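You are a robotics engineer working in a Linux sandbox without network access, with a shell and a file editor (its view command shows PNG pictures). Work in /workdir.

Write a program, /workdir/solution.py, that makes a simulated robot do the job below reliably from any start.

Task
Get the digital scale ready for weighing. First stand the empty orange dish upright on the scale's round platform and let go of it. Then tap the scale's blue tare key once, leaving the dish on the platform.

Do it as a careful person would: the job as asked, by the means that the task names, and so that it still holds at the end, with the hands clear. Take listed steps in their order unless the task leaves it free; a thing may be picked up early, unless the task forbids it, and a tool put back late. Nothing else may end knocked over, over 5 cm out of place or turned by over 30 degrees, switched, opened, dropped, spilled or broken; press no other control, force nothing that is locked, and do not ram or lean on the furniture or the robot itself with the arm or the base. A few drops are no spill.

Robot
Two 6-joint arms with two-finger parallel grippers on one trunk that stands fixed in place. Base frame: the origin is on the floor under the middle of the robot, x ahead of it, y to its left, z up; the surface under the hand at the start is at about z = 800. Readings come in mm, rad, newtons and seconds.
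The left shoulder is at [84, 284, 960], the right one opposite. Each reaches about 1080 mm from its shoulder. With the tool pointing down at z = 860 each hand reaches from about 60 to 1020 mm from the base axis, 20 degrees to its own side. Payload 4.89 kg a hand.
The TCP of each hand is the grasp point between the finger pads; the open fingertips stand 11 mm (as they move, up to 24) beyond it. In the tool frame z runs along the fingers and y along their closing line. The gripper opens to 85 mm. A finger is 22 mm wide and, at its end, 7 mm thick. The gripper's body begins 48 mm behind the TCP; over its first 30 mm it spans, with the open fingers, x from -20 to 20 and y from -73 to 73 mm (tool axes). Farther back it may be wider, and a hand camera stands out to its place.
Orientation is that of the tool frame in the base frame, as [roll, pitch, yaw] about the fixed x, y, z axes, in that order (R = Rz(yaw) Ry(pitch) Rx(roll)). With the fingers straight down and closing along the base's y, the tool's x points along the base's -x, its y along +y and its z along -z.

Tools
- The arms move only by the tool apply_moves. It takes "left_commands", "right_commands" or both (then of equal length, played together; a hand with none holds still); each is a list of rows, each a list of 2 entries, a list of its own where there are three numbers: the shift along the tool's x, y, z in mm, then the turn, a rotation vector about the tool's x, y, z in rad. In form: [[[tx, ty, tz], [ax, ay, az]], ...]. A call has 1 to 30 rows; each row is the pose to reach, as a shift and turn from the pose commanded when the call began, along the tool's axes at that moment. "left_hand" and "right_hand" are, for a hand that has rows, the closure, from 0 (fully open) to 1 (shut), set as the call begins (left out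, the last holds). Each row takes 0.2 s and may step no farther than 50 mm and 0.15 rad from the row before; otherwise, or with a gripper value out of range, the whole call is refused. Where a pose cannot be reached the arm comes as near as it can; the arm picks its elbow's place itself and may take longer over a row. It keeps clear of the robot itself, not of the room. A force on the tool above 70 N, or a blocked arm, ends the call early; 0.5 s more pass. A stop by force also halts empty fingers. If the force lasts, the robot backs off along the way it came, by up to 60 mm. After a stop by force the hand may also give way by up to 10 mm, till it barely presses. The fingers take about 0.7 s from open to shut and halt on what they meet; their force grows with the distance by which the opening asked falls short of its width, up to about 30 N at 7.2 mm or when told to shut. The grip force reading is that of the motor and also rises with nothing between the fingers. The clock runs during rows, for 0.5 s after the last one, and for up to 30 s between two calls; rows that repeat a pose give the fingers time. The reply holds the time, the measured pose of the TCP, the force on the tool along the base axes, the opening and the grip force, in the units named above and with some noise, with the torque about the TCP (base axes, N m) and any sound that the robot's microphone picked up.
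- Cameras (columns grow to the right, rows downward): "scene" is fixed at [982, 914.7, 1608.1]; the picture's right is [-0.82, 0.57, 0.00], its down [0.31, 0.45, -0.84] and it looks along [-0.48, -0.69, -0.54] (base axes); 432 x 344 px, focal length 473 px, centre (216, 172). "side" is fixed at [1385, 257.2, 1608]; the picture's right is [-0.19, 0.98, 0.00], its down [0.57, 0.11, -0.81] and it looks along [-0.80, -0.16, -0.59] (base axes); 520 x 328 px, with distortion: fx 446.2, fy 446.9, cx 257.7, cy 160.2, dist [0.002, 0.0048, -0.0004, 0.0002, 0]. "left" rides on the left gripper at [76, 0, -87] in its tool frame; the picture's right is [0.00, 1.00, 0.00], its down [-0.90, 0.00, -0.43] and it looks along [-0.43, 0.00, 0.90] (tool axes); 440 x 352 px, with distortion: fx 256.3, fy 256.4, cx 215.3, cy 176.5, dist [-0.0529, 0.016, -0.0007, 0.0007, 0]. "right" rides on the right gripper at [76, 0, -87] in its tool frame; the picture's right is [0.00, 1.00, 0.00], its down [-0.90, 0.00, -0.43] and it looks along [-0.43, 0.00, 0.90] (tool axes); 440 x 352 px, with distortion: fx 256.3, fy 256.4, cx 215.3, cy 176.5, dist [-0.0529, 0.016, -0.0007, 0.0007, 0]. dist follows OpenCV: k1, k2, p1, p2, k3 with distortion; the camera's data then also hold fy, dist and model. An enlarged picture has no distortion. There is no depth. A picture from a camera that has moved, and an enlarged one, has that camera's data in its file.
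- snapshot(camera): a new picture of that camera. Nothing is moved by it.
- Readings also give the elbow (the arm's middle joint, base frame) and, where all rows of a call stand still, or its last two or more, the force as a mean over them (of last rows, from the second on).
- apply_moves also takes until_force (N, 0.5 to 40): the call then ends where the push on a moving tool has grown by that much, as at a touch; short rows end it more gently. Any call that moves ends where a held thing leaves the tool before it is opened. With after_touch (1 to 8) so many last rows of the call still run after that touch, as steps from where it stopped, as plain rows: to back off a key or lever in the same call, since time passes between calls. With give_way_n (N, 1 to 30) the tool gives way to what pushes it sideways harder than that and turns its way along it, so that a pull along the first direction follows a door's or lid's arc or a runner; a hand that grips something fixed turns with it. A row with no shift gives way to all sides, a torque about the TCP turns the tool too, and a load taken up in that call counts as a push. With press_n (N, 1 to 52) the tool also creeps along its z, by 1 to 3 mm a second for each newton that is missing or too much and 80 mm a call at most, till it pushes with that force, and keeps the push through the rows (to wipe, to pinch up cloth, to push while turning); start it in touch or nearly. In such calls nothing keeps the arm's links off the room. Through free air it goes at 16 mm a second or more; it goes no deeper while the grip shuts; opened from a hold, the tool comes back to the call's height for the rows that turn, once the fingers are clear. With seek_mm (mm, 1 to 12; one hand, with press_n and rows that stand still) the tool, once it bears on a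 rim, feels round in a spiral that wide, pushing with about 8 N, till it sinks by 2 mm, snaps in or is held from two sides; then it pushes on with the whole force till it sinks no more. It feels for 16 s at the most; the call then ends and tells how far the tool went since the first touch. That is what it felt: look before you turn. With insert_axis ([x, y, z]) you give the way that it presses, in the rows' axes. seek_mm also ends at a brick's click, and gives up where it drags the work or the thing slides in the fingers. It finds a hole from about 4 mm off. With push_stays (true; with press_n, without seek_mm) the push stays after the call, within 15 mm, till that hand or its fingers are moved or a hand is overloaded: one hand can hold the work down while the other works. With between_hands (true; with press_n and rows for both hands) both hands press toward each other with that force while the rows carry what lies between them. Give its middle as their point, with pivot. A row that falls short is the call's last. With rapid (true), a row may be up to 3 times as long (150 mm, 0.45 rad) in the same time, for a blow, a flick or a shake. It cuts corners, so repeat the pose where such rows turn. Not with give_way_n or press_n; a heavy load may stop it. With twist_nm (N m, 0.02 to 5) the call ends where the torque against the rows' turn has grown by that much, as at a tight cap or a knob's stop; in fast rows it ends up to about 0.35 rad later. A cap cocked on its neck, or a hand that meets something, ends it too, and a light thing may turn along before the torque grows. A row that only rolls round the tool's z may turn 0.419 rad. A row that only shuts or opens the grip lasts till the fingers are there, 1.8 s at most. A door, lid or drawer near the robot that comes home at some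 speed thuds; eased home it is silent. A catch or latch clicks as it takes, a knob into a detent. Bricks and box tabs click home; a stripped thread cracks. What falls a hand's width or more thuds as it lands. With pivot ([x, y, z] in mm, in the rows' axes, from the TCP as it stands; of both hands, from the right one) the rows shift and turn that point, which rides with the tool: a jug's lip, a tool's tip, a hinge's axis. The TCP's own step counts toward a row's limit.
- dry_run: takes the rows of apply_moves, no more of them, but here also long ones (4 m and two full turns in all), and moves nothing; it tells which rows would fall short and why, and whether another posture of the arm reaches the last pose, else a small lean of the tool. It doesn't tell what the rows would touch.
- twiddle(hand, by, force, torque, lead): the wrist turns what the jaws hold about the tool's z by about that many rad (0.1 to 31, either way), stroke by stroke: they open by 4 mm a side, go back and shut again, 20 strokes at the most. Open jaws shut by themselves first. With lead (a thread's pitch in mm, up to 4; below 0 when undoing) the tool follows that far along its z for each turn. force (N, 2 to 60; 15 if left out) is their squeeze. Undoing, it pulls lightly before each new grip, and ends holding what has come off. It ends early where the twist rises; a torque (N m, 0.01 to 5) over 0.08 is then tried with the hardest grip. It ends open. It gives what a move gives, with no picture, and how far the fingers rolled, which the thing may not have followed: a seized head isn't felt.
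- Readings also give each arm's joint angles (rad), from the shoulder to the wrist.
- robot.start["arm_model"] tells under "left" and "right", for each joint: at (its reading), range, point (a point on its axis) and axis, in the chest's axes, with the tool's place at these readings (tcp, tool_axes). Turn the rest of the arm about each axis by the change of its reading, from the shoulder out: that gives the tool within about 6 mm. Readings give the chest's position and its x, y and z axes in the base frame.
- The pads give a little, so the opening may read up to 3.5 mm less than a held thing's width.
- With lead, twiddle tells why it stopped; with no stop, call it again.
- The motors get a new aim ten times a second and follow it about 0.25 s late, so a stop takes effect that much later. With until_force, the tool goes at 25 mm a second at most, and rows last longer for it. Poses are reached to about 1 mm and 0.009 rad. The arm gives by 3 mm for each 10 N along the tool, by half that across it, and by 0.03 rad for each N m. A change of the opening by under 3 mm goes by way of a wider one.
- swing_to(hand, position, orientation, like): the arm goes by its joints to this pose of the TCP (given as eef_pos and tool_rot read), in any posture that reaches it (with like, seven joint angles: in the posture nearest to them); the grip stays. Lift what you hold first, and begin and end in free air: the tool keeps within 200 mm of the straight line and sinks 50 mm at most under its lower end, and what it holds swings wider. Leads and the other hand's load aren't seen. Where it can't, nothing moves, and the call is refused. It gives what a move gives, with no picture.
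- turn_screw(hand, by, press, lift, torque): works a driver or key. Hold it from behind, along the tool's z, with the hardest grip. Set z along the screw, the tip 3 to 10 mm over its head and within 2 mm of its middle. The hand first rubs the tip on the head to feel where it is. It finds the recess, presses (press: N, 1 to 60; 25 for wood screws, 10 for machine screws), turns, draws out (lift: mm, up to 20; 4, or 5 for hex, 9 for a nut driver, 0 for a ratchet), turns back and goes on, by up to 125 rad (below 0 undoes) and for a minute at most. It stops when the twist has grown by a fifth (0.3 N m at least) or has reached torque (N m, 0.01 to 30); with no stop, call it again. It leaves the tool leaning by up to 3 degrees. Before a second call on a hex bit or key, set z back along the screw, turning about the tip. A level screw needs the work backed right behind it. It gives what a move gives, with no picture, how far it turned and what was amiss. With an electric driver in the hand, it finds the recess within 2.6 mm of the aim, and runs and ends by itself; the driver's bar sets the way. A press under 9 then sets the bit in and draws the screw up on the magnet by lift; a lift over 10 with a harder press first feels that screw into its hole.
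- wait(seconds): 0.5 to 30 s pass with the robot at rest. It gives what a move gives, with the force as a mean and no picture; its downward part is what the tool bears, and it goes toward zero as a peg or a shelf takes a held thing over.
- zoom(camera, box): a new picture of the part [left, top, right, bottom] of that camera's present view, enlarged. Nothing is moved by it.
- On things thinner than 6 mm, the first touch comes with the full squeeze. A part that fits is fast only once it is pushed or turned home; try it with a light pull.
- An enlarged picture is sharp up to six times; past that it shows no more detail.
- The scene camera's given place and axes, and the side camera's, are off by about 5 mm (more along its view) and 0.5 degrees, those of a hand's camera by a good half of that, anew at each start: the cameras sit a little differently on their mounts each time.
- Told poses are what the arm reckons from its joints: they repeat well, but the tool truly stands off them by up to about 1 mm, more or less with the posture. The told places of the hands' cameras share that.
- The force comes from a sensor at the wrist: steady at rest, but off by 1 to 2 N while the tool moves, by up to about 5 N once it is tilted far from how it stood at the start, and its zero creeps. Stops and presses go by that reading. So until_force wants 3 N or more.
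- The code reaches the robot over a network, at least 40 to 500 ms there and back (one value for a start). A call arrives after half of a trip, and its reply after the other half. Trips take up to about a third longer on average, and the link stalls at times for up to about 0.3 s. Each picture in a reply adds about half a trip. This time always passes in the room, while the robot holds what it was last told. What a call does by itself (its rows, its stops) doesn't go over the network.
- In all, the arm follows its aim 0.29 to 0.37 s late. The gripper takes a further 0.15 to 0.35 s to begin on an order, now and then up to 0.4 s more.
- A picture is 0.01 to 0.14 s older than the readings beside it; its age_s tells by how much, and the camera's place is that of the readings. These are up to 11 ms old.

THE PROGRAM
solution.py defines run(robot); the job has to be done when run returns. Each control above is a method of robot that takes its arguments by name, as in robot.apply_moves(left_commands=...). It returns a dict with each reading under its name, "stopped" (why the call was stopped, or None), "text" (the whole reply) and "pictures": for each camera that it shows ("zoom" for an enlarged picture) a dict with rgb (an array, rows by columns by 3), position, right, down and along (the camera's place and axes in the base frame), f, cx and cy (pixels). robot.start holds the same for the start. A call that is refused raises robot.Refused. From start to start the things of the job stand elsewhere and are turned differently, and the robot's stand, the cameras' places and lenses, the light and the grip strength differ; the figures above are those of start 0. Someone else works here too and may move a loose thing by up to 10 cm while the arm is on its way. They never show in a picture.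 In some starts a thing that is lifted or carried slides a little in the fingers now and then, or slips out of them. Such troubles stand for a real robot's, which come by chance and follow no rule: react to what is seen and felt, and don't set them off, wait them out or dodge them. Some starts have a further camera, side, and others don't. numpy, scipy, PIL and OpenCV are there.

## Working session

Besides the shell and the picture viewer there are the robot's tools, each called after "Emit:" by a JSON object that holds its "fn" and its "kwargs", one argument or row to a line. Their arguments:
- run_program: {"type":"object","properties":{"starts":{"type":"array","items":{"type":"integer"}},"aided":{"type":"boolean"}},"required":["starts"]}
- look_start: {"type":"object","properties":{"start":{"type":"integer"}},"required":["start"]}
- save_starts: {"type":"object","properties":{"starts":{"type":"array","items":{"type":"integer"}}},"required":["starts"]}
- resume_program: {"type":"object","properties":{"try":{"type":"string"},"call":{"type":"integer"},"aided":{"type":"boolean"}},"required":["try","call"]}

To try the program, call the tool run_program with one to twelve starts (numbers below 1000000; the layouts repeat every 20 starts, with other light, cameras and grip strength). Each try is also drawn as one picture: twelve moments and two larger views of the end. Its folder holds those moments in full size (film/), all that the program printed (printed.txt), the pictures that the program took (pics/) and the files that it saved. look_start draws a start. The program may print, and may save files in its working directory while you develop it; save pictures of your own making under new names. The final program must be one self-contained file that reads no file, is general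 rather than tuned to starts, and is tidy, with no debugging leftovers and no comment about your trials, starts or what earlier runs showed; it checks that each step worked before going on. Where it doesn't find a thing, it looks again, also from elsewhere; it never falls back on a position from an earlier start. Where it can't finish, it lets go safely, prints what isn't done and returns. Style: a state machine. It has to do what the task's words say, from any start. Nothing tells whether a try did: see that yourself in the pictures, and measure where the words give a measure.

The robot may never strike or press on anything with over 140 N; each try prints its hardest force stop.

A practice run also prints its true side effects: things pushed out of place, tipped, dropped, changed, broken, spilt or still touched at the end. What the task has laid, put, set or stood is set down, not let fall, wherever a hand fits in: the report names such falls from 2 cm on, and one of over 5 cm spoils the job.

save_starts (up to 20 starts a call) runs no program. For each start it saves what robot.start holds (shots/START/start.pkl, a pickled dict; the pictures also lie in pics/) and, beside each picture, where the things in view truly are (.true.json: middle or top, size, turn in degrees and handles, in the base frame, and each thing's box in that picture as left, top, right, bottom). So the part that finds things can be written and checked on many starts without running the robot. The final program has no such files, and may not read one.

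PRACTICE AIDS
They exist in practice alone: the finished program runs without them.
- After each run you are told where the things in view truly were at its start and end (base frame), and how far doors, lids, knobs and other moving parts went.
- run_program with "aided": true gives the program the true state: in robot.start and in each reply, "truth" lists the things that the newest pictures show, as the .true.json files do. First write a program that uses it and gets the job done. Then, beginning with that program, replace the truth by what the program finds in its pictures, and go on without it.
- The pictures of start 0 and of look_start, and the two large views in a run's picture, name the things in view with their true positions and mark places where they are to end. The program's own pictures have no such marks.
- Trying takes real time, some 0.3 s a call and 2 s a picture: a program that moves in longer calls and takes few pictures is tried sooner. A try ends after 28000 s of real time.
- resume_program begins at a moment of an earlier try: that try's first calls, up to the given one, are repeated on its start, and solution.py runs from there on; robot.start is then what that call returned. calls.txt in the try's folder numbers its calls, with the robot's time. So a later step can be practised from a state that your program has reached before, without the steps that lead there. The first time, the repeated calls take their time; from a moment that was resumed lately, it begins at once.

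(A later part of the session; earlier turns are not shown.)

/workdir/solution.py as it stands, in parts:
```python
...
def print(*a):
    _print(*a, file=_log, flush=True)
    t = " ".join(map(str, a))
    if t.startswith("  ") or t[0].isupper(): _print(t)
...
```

```bash
cd /workdir && cp dev/main.py solution.py && python -c "
import ast,re
s=open('solution.py').read(); t=ast.parse(s)
names=[n.name for n in ast.walk(t) if isinstance(n,ast.FunctionDef)]+re.findall(r'\b[A-Z][A-Z_]{3,}\b',s)
print('used once:',sorted({n for n in names if len(re.findall(r'\b'+n+r'\b',s))<2}))
print(re.findall(r'truth|open\(|imwrite|trial|start \d',s))
" && sed -n '/^class Job/,$p' solution.py
```

```text
used once: ['CHAIN_APPROX_NONE', 'MORPH_CLOSE', 'MORPH_ELLIPSE', 'MORPH_OPEN', 'RETR_EXTERNAL']
[]
class Job:
    """The state machine: each state is a method that returns the next one."""

    MOST_VISITS = 15
    RESTING_SPREAD = (30, 30, 1.5, 0.01, 0.01, 0.5)
    HELD_SPREAD = (8, 8, 8, 0.08, 0.04, 0.08)

    def __init__(self, robot):
        self.robot = robot
        readings = dict(robot.start)
        self.arm, self.idle_arm = Arm(robot, "left", readings), Arm(robot, "right", readings)
        self.room_cameras = [name for name in ("scene", "side") if name in robot.start["pictures"]]
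        self.visits = Counter()
        self.scale = None
        self.scale_from_room = {}  # by camera
        self.scale_in_view = False  # in the last picture of the held dish
        self.dish = None  # once a wall is chosen, the dish's +x points to it
        self.overview = None
        self.in_hand = None  # the dish in the tool's frame while it is held
        self.gripped_at = None
        self.failed_grips = []
        self.placed = False
        self.tapped = False

    def run(self):
        state = self.make_room
        while state is not None:
            self.visits[state.__name__] += 1
            if self.visits[state.__name__] > self.MOST_VISITS:
                return self.give_up(f"{state.__name__} did not lead on")
            print(state.__name__)
            try:
                state = state()
            except (self.robot.Refused, ValueError, cv2.error) as error:
                state = self.setback(f"broken off: {error}", self.recover)

    # -- helpers

    @staticmethod
    def setback(what, next_state):
        print(f"  {what}")
        return next_state

    def room_views(self):
        for name in self.room_cameras:
            yield View(self.robot.snapshot(camera=name)["pictures"][name])

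    def sweep(self):
        """The hand camera's views from all over the table."""
        self.arm.rise(TRAVEL_HEIGHT)
        for x, y in ((550, 0), (300, 0), (300, 280), (550, 280), (550, -230), (330, -200)):
            viewpoint = hand_above((x, y * self.arm.side), TRAVEL_HEIGHT)
            if self.arm.reaches(viewpoint) and self.arm.move(viewpoint, closure=OPEN):
                yield self.arm.look()

    def look_down_on_dish(self, spot):
        """Find the dish from above a spot, from other angles if need be; tells whether it was seen."""
        for yaw, back in ((0.0, 40), (0.7, 10), (-0.7, 10)):
            viewpoint = hand_above(spot, 270, yaw) @ shift(x=back)
            if not (self.arm.reaches(viewpoint) and self.arm.move(viewpoint, closure=OPEN)):
                continue
            view = self.arm.look()
            dish, blob = find_dish(view), orange_blob(view)
            if dish is not None:
                self.dish, self.overview = dish, view
                return True
            if blob is None:
                return False
            spot = blob[0]
        return False

    def sight_scale(self):
        """Where each room camera that sees the scale puts it."""
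        found = zip(self.room_cameras, map(find_scale, self.room_views()))
        return {name: scale for name, scale in found if scale is not None}

    def scale_was_moved(self):
        moves = [distance(scale, self.scale_from_room[name])
                 for name, scale in self.sight_scale().items() if name in self.scale_from_room]
        return min(moves, default=0.0) > 15

    def update_scale(self, view):
        """Follow the scale if a close view shows that it has moved; tells whether it was seen."""
        scale = refine_scale(view, self.scale)
        if scale is None:
            scale = find_scale(view)
        if scale is not None and distance(scale, self.scale) > 2 + 2 * view.pixel_size(scale[:3, 3]):
            self.scale = scale
        return scale is not None

    def still_held(self):
        """Measure how the dish sits in the fingers; tells whether it is still there."""
        if not self.arm.holds_wall:
            return False
        view = self.arm.look()
        dish = track_dish(view, self.arm.pose @ self.in_hand, self.HELD_SPREAD)
        if dish is None or distance(dish @ WALL_GRIP, self.arm.pose) > 35:
            return False
        self.dish, self.in_hand = dish, relative(self.arm.pose, dish)
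        self.scale_in_view = self.update_scale(view) or fascia_likeness(view, self.scale) > 0.5
        return True

    def carry_through(self, *dishes, step=25.0):
        """Take the held dish through these poses; tells whether it arrived in the hand."""
        goals = [dish @ np.linalg.inv(self.in_hand) for dish in dishes]
        return self.arm.move(*goals, step=step, pivot=self.in_hand[:3, 3]) and self.still_held()

    def route(self, dish):
        """Level poses of the dish from just above where it stands till it is square to the scale."""
        ahead, aside = relative(self.scale, dish)[:2, 3]
        if np.hypot(ahead, aside) < BODY_FRONT + DISH_RINGS[1][0]:
            end = self.scale @ shift(z=HOVER_HEIGHT)
        else:
            end = self.scale @ shift(*GATE, LOW_CARRY if ahead > BODY_FRONT + DISH_HALF else HIGH_CARRY)
        return [level_pose(*place[:2, 3], end[2, 3], yaw_of(dish)) for place in (dish, end)] + [end]

    def grip_cost(self, dish):
        """How poor a choice the dish's +x wall is."""
        grip = dish @ WALL_GRIP
        outer_tip = transform(grip, [0, 23, TIP_LENGTH - 2])
        cramped = outer_tip[2] < TABLE_Z + ground_height(self.scale, outer_tip) + 1 or tilt_of(grip) > 0.72
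        swing = abs(self.arm.heading(grip) - self.arm.heading(self.scale @ WALL_GRIP))
        failures = sum(distance(grip, failed) < 30 for failed in self.failed_grips)
        return (swing + 5 * clutter_beside(self.overview, dish) + 4 * tilt_of(grip)
                + 2 * failures + 20 * cramped)

    def let_go(self):
        self.arm.set_fingers(AJAR)
        self.in_hand = None
        self.arm.move(self.arm.pose @ shift(z=-STAND_OFF), step=15)

    def lower(self):
        """Lower the held dish where it is; tells whether it came to rest on something."""
        drop = foot_height(self.arm.pose @ self.in_hand) + 8
        touched = self.arm.feel(shift(z=-drop) @ self.arm.pose, max(1.5, drop / 28), 4)
        return touched or foot_height(self.arm.pose @ self.in_hand) < 0

    def empty_hand(self):
        """Set a held dish down, here or else where it was taken, let go of it and lift the hand clear."""
        if self.in_hand is not None:
            height = self.arm.pose[2, 3]
            if self.arm.holds_wall and not self.lower():
                self.arm.move(shift(z=height - self.gripped_at[2, 3]) @ self.gripped_at)
                self.lower()
            self.let_go()
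        self.arm.rise(CLEAR_HEIGHT)

    def give_up(self, why):
        try:
            self.empty_hand()
        except self.robot.Refused as refusal:
            print(f"The hand could not be cleared: {refusal}")
        steps = (("the dish is not on the platform", self.placed), ("the tare key is not tapped", self.tapped))
        print(f"Stopped, as {why}. Not done:", "; ".join(text for text, done in steps if not done) or "the last check")

    # -- states

    def make_room(self):
        park = hand_above((450, 520 * self.idle_arm.side), TRAVEL_HEIGHT + 60)
        if self.arm.rise(TRAVEL_HEIGHT) and self.idle_arm.rise(TRAVEL_HEIGHT) and self.idle_arm.move(park):
            return self.seek_scale
        return self.setback("an arm fell short", self.make_room)

    def seek_scale(self):
        self.scale_from_room = self.sight_scale()
        for scale in chain(self.scale_from_room.values(), map(find_scale, self.sweep())):
            if scale is not None:
                self.scale = scale
                return self.measure_scale
        return self.setback("the scale is not seen", self.change_arm)

    def measure_scale(self):
        """See the keys with the wrist turned three ways, which also shows how the camera is mounted."""
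        sightings = []
        for height, yaw in ((210, -1.2), (150, 0.0), (170, 1.2)):
            viewpoint = hand_above(transform(self.scale, PANEL["middle"]), height, yaw)
            if self.arm.reaches(viewpoint) and self.arm.move(viewpoint, closure=OPEN):
                view = self.arm.look()
                scale = find_scale(view)
                if scale is not None:
                    self.scale = scale
                    sightings.append((view, scale))
        calibration = calibrate_mount(sightings) if len(sightings) >= 2 else None
        if calibration is None:
            again = self.seek_scale if self.visits["measure_scale"] % 2 else self.change_arm
            return self.setback("too few views of the scale agree", again)
        self.scale, self.arm.mount = calibration
        return self.seek_dish

    def seek_dish(self):
        if self.dish is not None and self.look_down_on_dish(self.dish[:3, 3]):
            return self.judge_dish
        for view in chain(self.room_views(), self.sweep()):
            blob = orange_blob(view)
            if blob is not None and self.look_down_on_dish(blob[0]):
                return self.judge_dish
        return self.setback("the dish is not seen", self.change_arm)

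    def judge_dish(self):
        self.update_scale(self.overview)
        self.placed = stands_on_platform(self.dish, self.scale)
        if not self.placed:
            return self.choose_wall
        return self.finish if self.tapped else self.aim_at_key

    def choose_wall(self):
        for dish in sorted(quarter_turns(self.dish), key=self.grip_cost):
            grip = dish @ WALL_GRIP
            ready = grip @ shift(z=-STAND_OFF)
            onward = [pose @ WALL_GRIP for pose in self.route(dish) + [self.scale @ shift(z=PLATFORM_HEIGHT)]]
            if self.arm.reaches(shift(z=80) @ ready, ready, grip, *onward, pivot=FOOT_IN_GRIP):
                self.dish = dish
                return self.approach
        return self.setback("no wall of the dish is in reach", self.change_arm)

    def change_arm(self):
        if self.visits["change_arm"] > 3:
            return self.give_up("neither arm got on")
        self.arm, self.idle_arm = self.idle_arm, self.arm
        return self.make_room

    def approach(self):
        """Line the fingers up with the wall, following the dish if it is not quite where it was."""
        ready = self.dish @ WALL_GRIP @ shift(z=-STAND_OFF)
        goals = [shift(z=80) @ ready, ready]
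        for _ in range(3):
            if not self.arm.move(*goals, closure=AJAR, step=28, pivot=FOOT_IN_GRIP):
                self.failed_grips.append(self.dish @ WALL_GRIP)
                return self.setback("the hand did not get to the dish", self.recover)
            dish = track_dish(self.arm.look(), self.dish, self.RESTING_SPREAD)
            if dish is None or dish_travel(dish, self.dish) > 25:
                break
            lined_up, self.dish = dish_travel(dish, self.dish) < 5, dish
            if lined_up:
                return self.grip
            goals = [dish @ WALL_GRIP @ shift(z=-STAND_OFF)]
        return self.setback("the dish is not where it was", self.recover)

    def grip(self):
        grip = self.dish @ WALL_GRIP
        blocked = self.arm.feel(grip, 5, 5)
        if self.scale_was_moved():
            self.let_go()
            self.arm.rise(TRAVEL_HEIGHT)
            return self.setback("the scale is not where it was", self.seek_scale)
        dish = None if blocked else track_dish(self.arm.look(), self.dish, self.RESTING_SPREAD)
        if dish is not None and dish_travel(dish, self.dish) < 8:
            self.arm.set_fingers(SHUT)
            if self.arm.holds_wall:
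                self.in_hand, self.gripped_at = relative(self.arm.pose, dish), self.arm.pose
                return self.lift
        self.failed_grips.append(grip)
        self.let_go()
        return self.setback("the wall is not between the fingers", self.recover)

    def lift(self):
        rise = self.route(self.dish)[0][2, 3] - TABLE_Z - foot_height(self.dish)
        if self.carry_through(shift(z=rise) @ self.arm.pose @ self.in_hand, step=12):
            return self.carry
        return self.setback("the dish did not come up in the hand", self.recover)

    def carry(self):
        if not self.carry_through(*self.route(self.dish)):
            self.failed_grips.append(self.gripped_at)
            return self.setback("the dish did not get to the scale in the hand", self.recover)
        slide = (self.in_hand @ WALL_GRIP)[2, 3]
        if slide > MOST_SLIDE and ground_height(self.scale, self.dish[:3, 3]) == 0:
            return self.setback(f"the dish has slid {slide:.0f} mm in the fingers", self.recover)
        return self.hover

    def hover(self):
        """Bring the dish level over the platform, making up for any sliding in the fingers."""
        goal = self.scale @ shift(z=HOVER_HEIGHT)
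        sag = max(0.0, HIGH_CARRY - foot_height(self.dish))
        if not self.carry_through(shift(z=sag) @ self.dish, goal):
            return self.setback("the dish did not get over the platform in the hand", self.recover)
        if not self.scale_in_view:
            return self.setback("the scale is not seen under the hand", self.withdraw)
        if dish_travel(self.dish, self.scale @ shift(z=HOVER_HEIGHT)) > 4:
            return self.setback("the dish is not squarely over the platform", self.hover)
        return self.set_down

    def set_down(self):
        seat = self.scale @ shift(z=PLATFORM_HEIGHT)
        touched = self.arm.feel(shift(z=-8) @ seat @ np.linalg.inv(self.in_hand), 1.6, 3.5)
        if not self.still_held():
            return self.setback("the dish is no longer in the hand", self.recover)
        if not touched or dish_travel(self.dish, seat) > 7:
            return self.setback("the dish is not seated", self.hover if self.visits["set_down"] % 3 else self.withdraw)
        return self.release

    def withdraw(self):
        """Take the dish back the way it came, and look for the scale anew."""
        way_back = self.route(self.gripped_at @ self.in_hand)[::-1]
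        self.carry_through(*[shift(z=TABLE_Z + HIGH_CARRY - pose[2, 3]) @ pose for pose in way_back])
        self.empty_hand()
        return self.seek_scale

    def release(self):
        self.let_go()
        self.arm.rise(CLEAR_HEIGHT)
        return self.seek_dish

    def recover(self):
        self.empty_hand()
        return self.seek_scale if self.scale is None else self.seek_dish

    def over_key(self, gap):
        """Shut fingertips this far over the tare key, a little away from the dish and the other key."""
        spot = transform(self.scale, np.add(TARE_KEY["middle"], (1, 1, 0)))
        return hand_above(spot, TARE_KEY["middle"][2] + TIP_LENGTH + gap, yaw_of(self.scale) + np.pi)

    def aim_at_key(self):
        """Check from close by, from other angles if need be, that the key is where it is thought to be."""
        aim = self.over_key(60)
        if not self.arm.reaches(self.over_key(120), self.over_key(-8)):
            return self.setback("the key is out of reach", self.change_arm)
        if not self.arm.move(self.over_key(120), aim, closure=SHUT):
            return self.setback("the hand did not get to the key", self.recover)
        view = self.arm.look()
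        seen = self.update_scale(view)
        for aside in (shift(x=40, z=-30), shift(y=50, z=-30)):
            if not seen and self.arm.move(aim @ aside):
                seen = self.update_scale(self.arm.look())
                self.arm.move(aim)
        if not seen:
            self.arm.rise(CLEAR_HEIGHT)
            return self.setback("the key is not seen", self.seek_scale)
        if distance(self.over_key(60), self.arm.pose) > 6:
            return self.setback("the key is not under the fingers", self.recover)
        if not orange_over_platform(view, self.scale):
            return self.setback("the dish is not seen on the platform", self.recover)
        return self.tap

    def tap(self):
        """Press until the key bottoms and back off in the same call; the key's click confirms it."""
        if self.arm.feel(self.over_key(8), 5, 5):
            self.tapped = self.arm.heard_click
            return self.setback("the fingers touched something early", self.recover)
        back_off = 24
        stroke = self.arm.path([self.over_key(-8)], step=1.6)
        self.arm.play(stroke + [self.over_key(-8 + back_off * k / 2) for k in (1, 2, 2)],
                      until_force=4.5, after_touch=3)
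        self.tapped = self.arm.heard_click
        if not self.tapped:
            # A stroke that went below the top of a key that is in place has pressed it, heard or not.
            depth, aim = self.over_key(back_off)[2, 3] - self.arm.pose[2, 3], self.over_key(60)
            in_place = (self.arm.move(aim) and self.update_scale(self.arm.look())
                        and distance(aim, self.over_key(60)) < 6)
            self.tapped = in_place and depth > 1.0
            print(f"  no click heard; the stroke ended {depth:.1f} mm below the key's top")
        self.arm.rise(CLEAR_HEIGHT)
        return self.seek_dish

    def finish(self):
        off_centre = np.hypot(*relative(self.scale, self.dish)[:2, 3])
        print(f"Done: the dish stands {off_centre:.1f} mm from the platform's middle and the tare key was tapped.")
        return None


def run(robot):
    Job(robot).run()
```

Emit:
{"fn": "run_program", "kwargs": {
  "starts": [120,1141,2162,3183,4204,5225,6246,7267,8288,9309]
}}

```text
start 120: the program ran to its end; ended at 74 s after 50 calls; force stops 0; side effects: none; picture: runs/015_start120/film.png
truly, at the start (base frame, mm): plastic dish middle [306.0, 318.0, 818.0], turned 94.0 degrees; scale platform top [665.0, -7.0, 836.0], turned -90.0 degrees; tare key middle [564.0, -45.0, 826.0], slid to -0.0 (shut 0.0, open 2.0); spiral cracker middle [651.0, -263.0, 890.0], turned 90.0 degrees; spiral cracker middle [668.0, -266.0, 891.0], turned -31.0 degrees; spiral cracker middle [690.0, -247.0, 888.0], turned 111.0 degrees; spiral cracker middle [648.0, -271.0, 884.0], turned -81.0 degrees; spiral cracker middle [634.0, -312.0, 900.0], turned -104.0 degrees; spiral cracker middle [718.0, -277.0, 905.0], turned -84.0 degrees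; spiral cracker middle [653.0, -328.0, 906.0], turned -138.0 degrees; spiral cracker middle [652.0, -301.0, 886.0], turned -38.0 degrees; spiral cracker middle [692.0, -288.0, 891.0], turned 124.0 degrees; spiral cracker middle [735.0, -264.0, 903.0], turned -120.0 degrees; spiral cracker middle [692.0, -280.0, 885.0], turned -37.0 degrees; spiral cracker middle [621.0, -297.0, 878.0], turned -118.0 degrees; spiral cracker middle [667.0, -322.0, 896.0], turned 92.0 degrees
truly, at the end (base frame, mm): plastic dish middle [665.0, -7.0, 854.0], turned 178.0 degrees; scale platform top [665.0, -7.0, 836.0], turned -90.0 degrees; tare key middle [564.0, -45.0, 826.0], slid to -0.0 (shut 0.0, open 2.0); bucket lid middle [422.0, -522.0, 981.0], turned -90.0 degrees; round scale platform middle [665.0, -7.0, 831.0], turned -92.0 degrees; power key middle [564.0, -23.0, 826.0], slid to -0.0 (shut 0.0, open 2.0); digital scale middle [635.0, -6.0, 814.0], turned -92.0 degrees; tape roll middle [688.0, 95.0, 833.0], turned to 0.0 degrees (shut 0.0, open 360.0); spiral cracker middle [583.0, -112.0, 823.0], turned 29.0 degrees; spiral cracker middle [636.0, -129.0, 827.0], turned 5.0 degrees; tape dispenser middle [673.0, 94.0, 822.0], turned -86.0 degrees; spiral cracker middle [612.0, -111.0, 816.0], turned 10.0 degrees; spiral cracker middle [655.0, -126.0, 821.0], turned -70.0 degrees; spiral cracker middle [676.0, -108.0, 816.0], turned 0.0 degrees; spiral cracker middle [612.0, -136.0, 821.0], turned -20.0 degrees; spiral cracker middle [561.0, -115.0, 816.0], turned -80.0 degrees
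truly, parts that move: tare key slides from 0 (shut) to 2 (open) mm: -0 at the start, -0 to -0 on the way, -0 at the end; power key slides from 0 (shut) to 2 (open) mm: -0 at the start, -0 to -0 on the way, -0 at the end; tape roll turns from 0 (shut) to 360 (open) degrees: 0 at the start, 0 to 0 on the way, 0 at the end
make_room
seek_scale
measure_scale
seek_dish
judge_dish
choose_wall
approach
grip
lift
carry
hover
set_down
release
seek_dish
judge_dish
aim_at_key
tap
seek_dish
judge_dish
finish
Done: the dish stands 0.3 mm from the platform's middle and the tare key was tapped.

start 1141: the program ran to its end; ended at 70 s after 52 calls; force stops 0; side effects: none; picture: runs/015_start1141/film.png
truly, at the start (base frame, mm): plastic dish middle [250.0, 17.0, 818.0], turned -8.0 degrees; scale platform top [665.0, -57.0, 836.0], turned -90.0 degrees; tare key middle [564.0, -95.0, 826.0], slid to -0.0 (shut 0.0, open 2.0); spiral cracker middle [634.0, -362.0, 900.0], turned -104.0 degrees; spiral cracker middle [653.0, -378.0, 906.0], turned -138.0 degrees; spiral cracker middle [639.0, -399.0, 893.0], turned 24.0 degrees; spiral cracker middle [667.0, -372.0, 896.0], turned 92.0 degrees; spiral cracker middle [672.0, -401.0, 903.0], turned -48.0 degrees; spiral cracker middle [621.0, -347.0, 878.0], turned -118.0 degrees; spiral cracker middle [652.0, -351.0, 886.0], turned -38.0 degrees; spiral cracker middle [651.0, -313.0, 890.0], turned 90.0 degrees; spiral cracker middle [664.0, -395.0, 892.0], turned -149.0 degrees; spiral cracker middle [658.0, -399.0, 889.0], turned 51.0 degrees; spiral cracker middle [648.0, -321.0, 884.0], turned -81.0 degrees; spiral cracker middle [628.0, -375.0, 870.0], turned -113.0 degrees; spiral cracker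 middle [668.0, -316.0, 891.0], turned -31.0 degrees
truly, at the end (base frame, mm): plastic dish middle [663.0, -58.0, 854.0], turned 88.0 degrees; scale platform top [665.0, -57.0, 836.0], turned -90.0 degrees; tare key middle [564.0, -95.0, 826.0], slid to -0.0 (shut 0.0, open 2.0); bucket lid middle [422.0, -572.0, 981.0], turned -90.0 degrees; round scale platform middle [665.0, -57.0, 831.0], turned -92.0 degrees; power key middle [564.0, -72.0, 826.0], slid to -0.0 (shut 0.0, open 2.0); digital scale middle [635.0, -56.0, 814.0], turned -92.0 degrees; tape roll middle [688.0, 45.0, 833.0], turned to 0.0 degrees (shut 0.0, open 360.0); spiral cracker middle [583.0, -162.0, 823.0], turned 29.0 degrees; spiral cracker middle [636.0, -179.0, 827.0], turned 5.0 degrees; spiral cracker middle [612.0, -161.0, 816.0], turned 10.0 degrees; tape dispenser middle [673.0, 44.0, 822.0], turned -86.0 degrees; spiral cracker middle [655.0, -176.0, 821.0], turned -70.0 degrees; spiral cracker middle [676.0, -158.0, 816.0], turned 0.0 degrees; spiral cracker middle [612.0, -185.0, 821.0], turned -20.0 degrees; spiral cracker middle [561.0, -165.0, 816.0], turned -80.0 degrees
truly, parts that move: tare key slides from 0 (shut) to 2 (open) mm: -0 at the start, -0 to -0 on the way, -0 at the end; power key slides from 0 (shut) to 2 (open) mm: -0 at the start, -0 to -0 on the way, -0 at the end; tape roll turns from 0 (shut) to 360 (open) degrees: 0 at the start, 0 to 0 on the way, 0 at the end
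make_room
seek_scale
measure_scale
seek_dish
judge_dish
choose_wall
approach
grip
lift
carry
hover
  the dish is not squarely over the platform
hover
set_down
release
seek_dish
judge_dish
aim_at_key
tap
seek_dish
judge_dish
finish
Done: the dish stands 1.4 mm from the platform's middle and the tare key was tapped.

start 2162: the program ran to its end; ended at 82 s after 58 calls; force stops 0; side effects: none; picture: runs/015_start2162/film.png
truly, at the start (base frame, mm): plastic dish middle [379.0, 16.0, 818.0], turned -97.0 degrees; scale platform top [665.0, -57.0, 836.0], turned -90.0 degrees; tare key middle [564.0, -95.0, 826.0], slid to -0.0 (shut 0.0, open 2.0); spiral cracker middle [651.0, -313.0, 890.0], turned 90.0 degrees; spiral cracker middle [668.0, -316.0, 891.0], turned -31.0 degrees; spiral cracker middle [690.0, -297.0, 888.0], turned 111.0 degrees; spiral cracker middle [648.0, -321.0, 884.0], turned -81.0 degrees; spiral cracker middle [634.0, -362.0, 900.0], turned -104.0 degrees; spiral cracker middle [718.0, -327.0, 905.0], turned -84.0 degrees; spiral cracker middle [653.0, -378.0, 906.0], turned -138.0 degrees; spiral cracker middle [692.0, -338.0, 891.0], turned 124.0 degrees; spiral cracker middle [735.0, -314.0, 903.0], turned -120.0 degrees; spiral cracker middle [652.0, -351.0, 886.0], turned -38.0 degrees; spiral cracker middle [692.0, -330.0, 885.0], turned -37.0 degrees; spiral cracker middle [667.0, -372.0, 896.0], turned 92.0 degrees; spiral cracker middle [621.0, -347.0, 878.0], turned -118.0 degrees
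truly, at the end (base frame, mm): plastic dish middle [664.0, -57.0, 854.0], turned -92.0 degrees; scale platform top [665.0, -57.0, 836.0], turned -90.0 degrees; tare key middle [564.0, -95.0, 826.0], slid to -0.0 (shut 0.0, open 2.0); bucket lid middle [422.0, -572.0, 981.0], turned -90.0 degrees; round scale platform middle [665.0, -57.0, 831.0], turned -92.0 degrees; power key middle [564.0, -72.0, 826.0], slid to -0.0 (shut 0.0, open 2.0); digital scale middle [635.0, -56.0, 814.0], turned -92.0 degrees; tape roll middle [688.0, 45.0, 833.0], turned to 0.0 degrees (shut 0.0, open 360.0); spiral cracker middle [583.0, -162.0, 823.0], turned 29.0 degrees; spiral cracker middle [636.0, -179.0, 827.0], turned 5.0 degrees; spiral cracker middle [612.0, -161.0, 816.0], turned 10.0 degrees; tape dispenser middle [673.0, 44.0, 822.0], turned -86.0 degrees; spiral cracker middle [655.0, -176.0, 821.0], turned -70.0 degrees; spiral cracker middle [676.0, -158.0, 816.0], turned 0.0 degrees; spiral cracker middle [612.0, -186.0, 821.0], turned -20.0 degrees; spiral cracker middle [561.0, -165.0, 816.0], turned -80.0 degrees
truly, parts that move: tare key slides from 0 (shut) to 2 (open) mm: -0 at the start, -0 to -0 on the way, -0 at the end; power key slides from 0 (shut) to 2 (open) mm: -0 at the start, -0 to -0 on the way, -0 at the end; tape roll turns from 0 (shut) to 360 (open) degrees: 0 at the start, 0 to 0 on the way, 0 at the end
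make_room
seek_scale
measure_scale
seek_dish
judge_dish
choose_wall
approach
  the dish is not where it was
recover
seek_dish
judge_dish
choose_wall
approach
grip
lift
carry
hover
  the dish is not squarely over the platform
hover
set_down
release
seek_dish
judge_dish
aim_at_key
tap
seek_dish
judge_dish
finish
Done: the dish stands 1.7 mm from the platform's middle and the tare key was tapped.

start 3183: the program ran to its end; ended at 111 s after 70 calls; force stops 0; side effects: none; picture: runs/015_start3183/film.png
truly, at the start (base frame, mm): plastic dish middle [328.0, 26.0, 818.0], turned -179.0 degrees; scale platform top [715.0, -107.0, 836.0], turned -90.0 degrees; tare key middle [614.0, -146.0, 826.0], slid to -0.0 (shut 0.0, open 2.0); spiral cracker middle [703.0, -428.0, 906.0], turned -138.0 degrees; spiral cracker middle [684.0, -412.0, 900.0], turned -104.0 degrees; spiral cracker middle [717.0, -422.0, 896.0], turned 92.0 degrees; spiral cracker middle [689.0, -449.0, 893.0], turned 24.0 degrees; spiral cracker middle [701.0, -363.0, 890.0], turned 90.0 degrees; spiral cracker middle [702.0, -401.0, 886.0], turned -38.0 degrees; spiral cracker middle [722.0, -451.0, 903.0], turned -48.0 degrees; spiral cracker middle [718.0, -366.0, 891.0], turned -31.0 degrees; spiral cracker middle [698.0, -371.0, 884.0], turned -81.0 degrees; spiral cracker middle [671.0, -397.0, 878.0], turned -118.0 degrees; spiral cracker middle [714.0, -445.0, 892.0], turned -149.0 degrees; spiral cracker middle [708.0, -449.0, 889.0], turned 51.0 degrees; spiral cracker middle [742.0, -388.0, 891.0], turned 124.0 degrees
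truly, at the end (base frame, mm): plastic dish middle [715.0, -107.0, 854.0], turned -92.0 degrees; scale platform top [715.0, -107.0, 836.0], turned -90.0 degrees; tare key middle [614.0, -146.0, 826.0], slid to -0.0 (shut 0.0, open 2.0); round scale platform middle [715.0, -107.0, 831.0], turned -92.0 degrees; bucket lid middle [472.0, -622.0, 981.0], turned -90.0 degrees; power key middle [614.0, -123.0, 826.0], slid to -0.0 (shut 0.0, open 2.0); digital scale middle [685.0, -106.0, 814.0], turned -92.0 degrees; tape roll middle [738.0, -5.0, 833.0], turned to 0.0 degrees (shut 0.0, open 360.0); spiral cracker middle [633.0, -212.0, 823.0], turned 29.0 degrees; spiral cracker middle [686.0, -229.0, 827.0], turned 5.0 degrees; spiral cracker middle [662.0, -211.0, 816.0], turned 10.0 degrees; tape dispenser middle [723.0, -6.0, 822.0], turned -86.0 degrees; spiral cracker middle [705.0, -226.0, 821.0], turned -70.0 degrees; spiral cracker middle [726.0, -208.0, 816.0], turned 0.0 degrees; spiral cracker middle [662.0, -236.0, 821.0], turned -20.0 degrees; spiral cracker middle [611.0, -215.0, 816.0], turned -80.0 degrees
truly, parts that move: tare key slides from 0 (shut) to 2 (open) mm: -0 at the start, -0 to -0 on the way, -0 at the end; power key slides from 0 (shut) to 2 (open) mm: -0 at the start, -0 to -0 on the way, -0 at the end; tape roll turns from 0 (shut) to 360 (open) degrees: 0 at the start, 0 to 0 on the way, 0 at the end
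make_room
seek_scale
measure_scale
seek_dish
judge_dish
choose_wall
approach
grip
lift
carry
  the dish has slid 20 mm in the fingers
recover
seek_dish
judge_dish
choose_wall
approach
grip
lift
carry
hover
  the dish is not squarely over the platform
hover
set_down
release
seek_dish
judge_dish
aim_at_key
tap
seek_dish
judge_dish
finish
Done: the dish stands 0.8 mm from the platform's middle and the tare key was tapped.

start 4204: the program ran to its end; ended at 73 s after 50 calls; force stops 0; side effects: none; picture: runs/015_start4204/film.png
truly, at the start (base frame, mm): plastic dish middle [285.0, 222.0, 818.0], turned 79.0 degrees; scale platform top [665.0, -7.0, 836.0], turned -90.0 degrees; tare key middle [564.0, -45.0, 826.0], slid to -0.0 (shut 0.0, open 2.0); spiral cracker middle [651.0, -263.0, 890.0], turned 90.0 degrees; spiral cracker middle [634.0, -312.0, 900.0], turned -104.0 degrees; spiral cracker middle [668.0, -266.0, 891.0], turned -31.0 degrees; spiral cracker middle [648.0, -271.0, 884.0], turned -81.0 degrees; spiral cracker middle [653.0, -328.0, 906.0], turned -138.0 degrees; cracker bag middle [757.0, 340.0, 861.0], turned -99.0 degrees; spiral cracker middle [690.0, -247.0, 888.0], turned 111.0 degrees; spiral cracker middle [621.0, -297.0, 878.0], turned -118.0 degrees; spiral cracker middle [652.0, -301.0, 886.0], turned -38.0 degrees; spiral cracker middle [667.0, -322.0, 896.0], turned 92.0 degrees; spiral cracker middle [718.0, -277.0, 905.0], turned -84.0 degrees; spiral cracker middle [692.0, -288.0, 891.0], turned 124.0 degrees; spiral cracker middle [692.0, -280.0, 885.0], turned -37.0 degrees
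truly, at the end (base frame, mm): plastic dish middle [666.0, -7.0, 854.0], turned 178.0 degrees; scale platform top [665.0, -7.0, 836.0], turned -90.0 degrees; tare key middle [564.0, -46.0, 826.0], slid to -0.0 (shut 0.0, open 2.0); bucket lid middle [422.0, -522.0, 981.0], turned -90.0 degrees; round scale platform middle [665.0, -7.0, 831.0], turned -92.0 degrees; power key middle [564.0, -23.0, 826.0], slid to -0.0 (shut 0.0, open 2.0); digital scale middle [635.0, -6.0, 814.0], turned -92.0 degrees; tape roll middle [688.0, 95.0, 833.0], turned to 0.0 degrees (shut 0.0, open 360.0); spiral cracker middle [583.0, -112.0, 823.0], turned 29.0 degrees; spiral cracker middle [636.0, -129.0, 827.0], turned 5.0 degrees; spiral cracker middle [612.0, -111.0, 816.0], turned 10.0 degrees; tape dispenser middle [673.0, 94.0, 822.0], turned -86.0 degrees; spiral cracker middle [655.0, -126.0, 821.0], turned -70.0 degrees; spiral cracker middle [676.0, -108.0, 816.0], turned 0.0 degrees; spiral cracker middle [612.0, -136.0, 821.0], turned -20.0 degrees; spiral cracker middle [561.0, -115.0, 816.0], turned -80.0 degrees
truly, parts that move: tare key slides from 0 (shut) to 2 (open) mm: -0 at the start, -0 to -0 on the way, -0 at the end; power key slides from 0 (shut) to 2 (open) mm: -0 at the start, -0 to -0 on the way, -0 at the end; tape roll turns from 0 (shut) to 360 (open) degrees: 0 at the start, 0 to 0 on the way, 0 at the end
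make_room
seek_scale
measure_scale
seek_dish
judge_dish
choose_wall
approach
grip
lift
carry
hover
set_down
release
seek_dish
judge_dish
aim_at_key
tap
seek_dish
judge_dish
finish
Done: the dish stands 0.5 mm from the platform's middle and the tare key was tapped.

start 5225: the program ran to its end; ended at 74 s after 50 calls; force stops 0; side effects: none; picture: runs/015_start5225/film.png
truly, at the start (base frame, mm): plastic dish middle [450.0, -83.0, 818.0], turned 130.0 degrees; scale platform top [715.0, -7.0, 836.0], turned -90.0 degrees; tare key middle [614.0, -46.0, 826.0], slid to -0.0 (shut 0.0, open 2.0); spiral cracker middle [684.0, -312.0, 900.0], turned -104.0 degrees; spiral cracker middle [703.0, -328.0, 906.0], turned -138.0 degrees; spiral cracker middle [689.0, -349.0, 893.0], turned 24.0 degrees; spiral cracker middle [671.0, -297.0, 878.0], turned -118.0 degrees; spiral cracker middle [717.0, -322.0, 896.0], turned 92.0 degrees; spiral cracker middle [702.0, -301.0, 886.0], turned -38.0 degrees; spiral cracker middle [701.0, -263.0, 890.0], turned 90.0 degrees; spiral cracker middle [722.0, -351.0, 903.0], turned -48.0 degrees; spiral cracker middle [698.0, -271.0, 884.0], turned -81.0 degrees; spiral cracker middle [678.0, -325.0, 870.0], turned -113.0 degrees; spiral cracker middle [714.0, -345.0, 892.0], turned -149.0 degrees; spiral cracker middle [708.0, -349.0, 889.0], turned 51.0 degrees; spiral cracker middle [718.0, -266.0, 891.0], turned -31.0 degrees
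truly, at the end (base frame, mm): plastic dish middle [716.0, -7.0, 854.0], turned 178.0 degrees; scale platform top [715.0, -7.0, 836.0], turned -90.0 degrees; tare key middle [614.0, -46.0, 826.0], slid to -0.0 (shut 0.0, open 2.0); bucket lid middle [472.0, -522.0, 981.0], turned -90.0 degrees; round scale platform middle [715.0, -7.0, 831.0], turned -92.0 degrees; power key middle [614.0, -23.0, 826.0], slid to -0.0 (shut 0.0, open 2.0); digital scale middle [685.0, -6.0, 814.0], turned -92.0 degrees; tape roll middle [738.0, 95.0, 833.0], turned to 0.0 degrees (shut 0.0, open 360.0); spiral cracker middle [633.0, -112.0, 823.0], turned 29.0 degrees; spiral cracker middle [686.0, -129.0, 827.0], turned 5.0 degrees; spiral cracker middle [662.0, -111.0, 816.0], turned 10.0 degrees; tape dispenser middle [723.0, 94.0, 822.0], turned -86.0 degrees; spiral cracker middle [705.0, -126.0, 821.0], turned -70.0 degrees; spiral cracker middle [726.0, -108.0, 816.0], turned 0.0 degrees; spiral cracker middle [662.0, -136.0, 821.0], turned -20.0 degrees; spiral cracker middle [611.0, -115.0, 816.0], turned -80.0 degrees
truly, parts that move: tare key slides from 0 (shut) to 2 (open) mm: -0 at the start, -0 to -0 on the way, -0 at the end; tape roll turns from 0 (shut) to 360 (open) degrees: 0 at the start, 0 to 0 on the way, 0 at the end; power key slides from 0 (shut) to 2 (open) mm: -0 at the start, -0 to -0 on the way, -0 at the end
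make_room
seek_scale
measure_scale
seek_dish
judge_dish
choose_wall
approach
grip
lift
carry
hover
set_down
release
seek_dish
judge_dish
aim_at_key
tap
seek_dish
judge_dish
finish
Done: the dish stands 0.8 mm from the platform's middle and the tare key was tapped.

start 6246: the program ran to its end; ended at 86 s after 50 calls; force stops 0; side effects: none; picture: runs/015_start6246/film.png
truly, at the start (base frame, mm): plastic dish middle [263.0, 86.0, 818.0], turned -99.0 degrees; scale platform top [665.0, -7.0, 836.0], turned -90.0 degrees; tare key middle [564.0, -45.0, 826.0], slid to -0.0 (shut 0.0, open 2.0); spiral cracker middle [690.0, -247.0, 888.0], turned 111.0 degrees; spiral cracker middle [651.0, -263.0, 890.0], turned 90.0 degrees; spiral cracker middle [668.0, -266.0, 891.0], turned -31.0 degrees; spiral cracker middle [718.0, -277.0, 905.0], turned -84.0 degrees; spiral cracker middle [735.0, -264.0, 903.0], turned -120.0 degrees; spiral cracker middle [648.0, -271.0, 884.0], turned -81.0 degrees; spiral cracker middle [692.0, -288.0, 891.0], turned 124.0 degrees; spiral cracker middle [692.0, -280.0, 885.0], turned -37.0 degrees; spiral cracker middle [634.0, -312.0, 900.0], turned -104.0 degrees; spiral cracker middle [680.0, -258.0, 869.0], turned 157.0 degrees; spiral cracker middle [740.0, -286.0, 900.0], turned 52.0 degrees; spiral cracker middle [653.0, -328.0, 906.0], turned -138.0 degrees; spiral cracker middle [652.0, -301.0, 886.0], turned -38.0 degrees
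truly, at the end (base frame, mm): plastic dish middle [665.0, -7.0, 854.0], turned -2.0 degrees; scale platform top [665.0, -7.0, 836.0], turned -90.0 degrees; tare key middle [564.0, -45.0, 826.0], slid to -0.0 (shut 0.0, open 2.0); bucket lid middle [422.0, -522.0, 981.0], turned -90.0 degrees; round scale platform middle [665.0, -7.0, 831.0], turned -92.0 degrees; power key middle [564.0, -23.0, 826.0], slid to -0.0 (shut 0.0, open 2.0); digital scale middle [635.0, -6.0, 814.0], turned -92.0 degrees; tape roll middle [688.0, 95.0, 833.0], turned to 0.0 degrees (shut 0.0, open 360.0); spiral cracker middle [583.0, -112.0, 823.0], turned 29.0 degrees; spiral cracker middle [636.0, -129.0, 827.0], turned 5.0 degrees; spiral cracker middle [612.0, -111.0, 816.0], turned 10.0 degrees; tape dispenser middle [673.0, 94.0, 822.0], turned -86.0 degrees; spiral cracker middle [655.0, -126.0, 821.0], turned -70.0 degrees; spiral cracker middle [676.0, -108.0, 816.0], turned 0.0 degrees; spiral cracker middle [612.0, -136.0, 821.0], turned -20.0 degrees; spiral cracker middle [561.0, -115.0, 816.0], turned -80.0 degrees
truly, parts that move: tare key slides from 0 (shut) to 2 (open) mm: -0 at the start, -0 to -0 on the way, -0 at the end; power key slides from 0 (shut) to 2 (open) mm: -0 at the start, -0 to -0 on the way, -0 at the end; tape roll turns from 0 (shut) to 360 (open) degrees: 0 at the start, 0 to 0 on the way, 0 at the end
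make_room
seek_scale
measure_scale
seek_dish
judge_dish
choose_wall
approach
grip
lift
carry
hover
set_down
release
seek_dish
judge_dish
aim_at_key
tap
seek_dish
judge_dish
finish
Done: the dish stands 0.4 mm from the platform's middle and the tare key was tapped.

start 7267: the program ran to its end; ended at 64 s after 50 calls; force stops 0; side effects: none; picture: runs/015_start7267/film.png
truly, at the start (base frame, mm): plastic dish middle [322.0, -77.0, 818.0], turned 134.0 degrees; scale platform top [665.0, -107.0, 836.0], turned -90.0 degrees; tare key middle [564.0, -145.0, 826.0], slid to -0.0 (shut 0.0, open 2.0); spiral cracker middle [634.0, -412.0, 900.0], turned -104.0 degrees; spiral cracker middle [653.0, -428.0, 906.0], turned -138.0 degrees; spiral cracker middle [639.0, -449.0, 893.0], turned 24.0 degrees; spiral cracker middle [621.0, -397.0, 878.0], turned -118.0 degrees; spiral cracker middle [667.0, -422.0, 896.0], turned 92.0 degrees; spiral cracker middle [628.0, -425.0, 870.0], turned -113.0 degrees; spiral cracker middle [652.0, -401.0, 886.0], turned -38.0 degrees; spiral cracker middle [672.0, -451.0, 903.0], turned -48.0 degrees; spiral cracker middle [658.0, -449.0, 889.0], turned 51.0 degrees; spiral cracker middle [664.0, -445.0, 892.0], turned -149.0 degrees; spiral cracker middle [651.0, -363.0, 890.0], turned 90.0 degrees; spiral cracker middle [648.0, -371.0, 884.0], turned -81.0 degrees; spiral cracker middle [653.0, -424.0, 873.0], turned 72.0 degrees
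truly, at the end (base frame, mm): plastic dish middle [665.0, -107.0, 854.0], turned 178.0 degrees; scale platform top [665.0, -107.0, 836.0], turned -90.0 degrees; tare key middle [564.0, -145.0, 826.0], slid to -0.0 (shut 0.0, open 2.0); round scale platform middle [665.0, -107.0, 831.0], turned -92.0 degrees; bucket lid middle [422.0, -622.0, 981.0], turned -90.0 degrees; power key middle [564.0, -122.0, 826.0], slid to -0.0 (shut 0.0, open 2.0); digital scale middle [635.0, -106.0, 814.0], turned -92.0 degrees; tape roll middle [688.0, -5.0, 833.0], turned to 0.0 degrees (shut 0.0, open 360.0); spiral cracker middle [583.0, -212.0, 823.0], turned 29.0 degrees; spiral cracker middle [636.0, -229.0, 827.0], turned 5.0 degrees; spiral cracker middle [612.0, -211.0, 816.0], turned 10.0 degrees; tape dispenser middle [673.0, -6.0, 822.0], turned -86.0 degrees; spiral cracker middle [655.0, -226.0, 821.0], turned -70.0 degrees; spiral cracker middle [676.0, -208.0, 816.0], turned 0.0 degrees; spiral cracker middle [612.0, -235.0, 821.0], turned -20.0 degrees; spiral cracker middle [561.0, -215.0, 816.0], turned -80.0 degrees
truly, parts that move: tare key slides from 0 (shut) to 2 (open) mm: -0 at the start, -0 to -0 on the way, -0 at the end; power key slides from 0 (shut) to 2 (open) mm: -0 at the start, -0 to -0 on the way, -0 at the end; tape roll turns from 0 (shut) to 360 (open) degrees: 0 at the start, 0 to 0 on the way, 0 at the end
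make_room
seek_scale
measure_scale
seek_dish
judge_dish
choose_wall
approach
grip
lift
carry
hover
set_down
release
seek_dish
judge_dish
aim_at_key
tap
seek_dish
judge_dish
finish
Done: the dish stands 1.1 mm from the platform's middle and the tare key was tapped.

start 8288: the program ran to its end; ended at 71 s after 49 calls; force stops 0; side effects: none; picture: runs/015_start8288/film.png
truly, at the start (base frame, mm): plastic dish middle [301.0, 9.0, 818.0], turned -56.0 degrees; scale platform top [665.0, -107.0, 836.0], turned -90.0 degrees; tare key middle [564.0, -145.0, 826.0], slid to -0.0 (shut 0.0, open 2.0); spiral cracker middle [653.0, -428.0, 906.0], turned -138.0 degrees; spiral cracker middle [718.0, -377.0, 905.0], turned -84.0 degrees; spiral cracker middle [672.0, -451.0, 903.0], turned -48.0 degrees; spiral cracker middle [667.0, -422.0, 896.0], turned 92.0 degrees; spiral cracker middle [634.0, -412.0, 900.0], turned -104.0 degrees; spiral cracker middle [692.0, -388.0, 891.0], turned 124.0 degrees; spiral cracker middle [735.0, -364.0, 903.0], turned -120.0 degrees; spiral cracker middle [740.0, -386.0, 900.0], turned 52.0 degrees; spiral cracker middle [707.0, -461.0, 899.0], turned 95.0 degrees; spiral cracker middle [664.0, -445.0, 892.0], turned -149.0 degrees; spiral cracker middle [668.0, -366.0, 891.0], turned -31.0 degrees; spiral cracker middle [652.0, -401.0, 886.0], turned -38.0 degrees; spiral cracker middle [651.0, -363.0, 890.0], turned 90.0 degrees
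truly, at the end (base frame, mm): plastic dish middle [666.0, -107.0, 854.0], turned -1.0 degrees; scale platform top [665.0, -107.0, 836.0], turned -90.0 degrees; tare key middle [564.0, -146.0, 826.0], slid to -0.0 (shut 0.0, open 2.0); round scale platform middle [665.0, -107.0, 831.0], turned -92.0 degrees; bucket lid middle [422.0, -622.0, 981.0], turned -90.0 degrees; power key middle [564.0, -123.0, 826.0], slid to -0.0 (shut 0.0, open 2.0); digital scale middle [635.0, -106.0, 814.0], turned -92.0 degrees; tape roll middle [688.0, -5.0, 833.0], turned to 0.0 degrees (shut 0.0, open 360.0); spiral cracker middle [636.0, -229.0, 827.0], turned 5.0 degrees; spiral cracker middle [583.0, -212.0, 823.0], turned 29.0 degrees; spiral cracker middle [612.0, -211.0, 816.0], turned 10.0 degrees; tape dispenser middle [673.0, -6.0, 822.0], turned -86.0 degrees; spiral cracker middle [655.0, -226.0, 821.0], turned -70.0 degrees; spiral cracker middle [676.0, -208.0, 816.0], turned 0.0 degrees; spiral cracker middle [612.0, -236.0, 821.0], turned -20.0 degrees; spiral cracker middle [561.0, -215.0, 816.0], turned -80.0 degrees
truly, parts that move: tare key slides from 0 (shut) to 2 (open) mm: -0 at the start, -0 to -0 on the way, -0 at the end; power key slides from 0 (shut) to 2 (open) mm: -0 at the start, -0 to -0 on the way, -0 at the end; tape roll turns from 0 (shut) to 360 (open) degrees: 0 at the start, 0 to 0 on the way, 0 at the end
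make_room
seek_scale
measure_scale
seek_dish
judge_dish
choose_wall
approach
grip
lift
carry
hover
set_down
release
seek_dish
judge_dish
aim_at_key
tap
seek_dish
judge_dish
finish
Done: the dish stands 0.5 mm from the platform's middle and the tare key was tapped.

start 9309: the program ran to its end; ended at 80 s after 56 calls; force stops 0; side effects: none; picture: runs/015_start9309/film.png
truly, at the start (base frame, mm): plastic dish middle [399.0, 27.0, 818.0], turned -134.0 degrees; scale platform top [715.0, -107.0, 836.0], turned -90.0 degrees; tare key middle [614.0, -146.0, 826.0], slid to -0.0 (shut 0.0, open 2.0); spiral cracker middle [611.0, -215.0, 816.0], turned -80.0 degrees; spiral cracker middle [633.0, -212.0, 823.0], turned 29.0 degrees; spiral cracker middle [701.0, -363.0, 890.0], turned 90.0 degrees; spiral cracker middle [698.0, -371.0, 884.0], turned -81.0 degrees; spiral cracker middle [662.0, -236.0, 821.0], turned -20.0 degrees; spiral cracker middle [658.0, -261.0, 816.0], turned -5.0 degrees; spiral cracker middle [671.0, -397.0, 878.0], turned -118.0 degrees; spiral cracker middle [684.0, -412.0, 900.0], turned -104.0 degrees; spiral cracker middle [718.0, -366.0, 891.0], turned -31.0 degrees; spiral cracker middle [662.0, -211.0, 816.0], turned 10.0 degrees; spiral cracker middle [686.0, -229.0, 827.0], turned 5.0 degrees; spiral cracker middle [691.0, -384.0, 861.0], turned -154.0 degrees; spiral cracker middle [702.0, -401.0, 886.0], turned -38.0 degrees
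truly, at the end (base frame, mm): plastic dish middle [715.0, -107.0, 854.0], turned -92.0 degrees; scale platform top [715.0, -107.0, 836.0], turned -90.0 degrees; tare key middle [614.0, -146.0, 826.0], slid to -0.0 (shut 0.0, open 2.0); round scale platform middle [715.0, -107.0, 831.0], turned -92.0 degrees; bucket lid middle [472.0, -622.0, 981.0], turned -90.0 degrees; power key middle [614.0, -123.0, 826.0], slid to -0.0 (shut 0.0, open 2.0); digital scale middle [685.0, -106.0, 814.0], turned -92.0 degrees; tape roll middle [738.0, -5.0, 833.0], turned to 0.0 degrees (shut 0.0, open 360.0); spiral cracker middle [633.0, -212.0, 823.0], turned 29.0 degrees; spiral cracker middle [686.0, -229.0, 827.0], turned 5.0 degrees; spiral cracker middle [662.0, -211.0, 816.0], turned 10.0 degrees; tape dispenser middle [723.0, -6.0, 822.0], turned -86.0 degrees; spiral cracker middle [705.0, -226.0, 821.0], turned -70.0 degrees; spiral cracker middle [726.0, -208.0, 816.0], turned 0.0 degrees; spiral cracker middle [662.0, -236.0, 821.0], turned -20.0 degrees; spiral cracker middle [611.0, -215.0, 816.0], turned -80.0 degrees
truly, parts that move: tare key slides from 0 (shut) to 2 (open) mm: -0 at the start, -0 to -0 on the way, -0 at the end; power key slides from 0 (shut) to 2 (open) mm: -0 at the start, -0 to -0 on the way, -0 at the end; tape roll turns from 0 (shut) to 360 (open) degrees: 0 at the start, 0 to 0 on the way, 0 at the end
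make_room
seek_scale
measure_scale
seek_dish
judge_dish
choose_wall
approach
  the dish is not where it was
recover
seek_dish
judge_dish
choose_wall
approach
grip
lift
carry
hover
set_down
release
seek_dish
judge_dish
aim_at_key
tap
seek_dish
judge_dish
finish
Done: the dish stands 0.3 mm from the platform's middle and the tare key was tapped.
```

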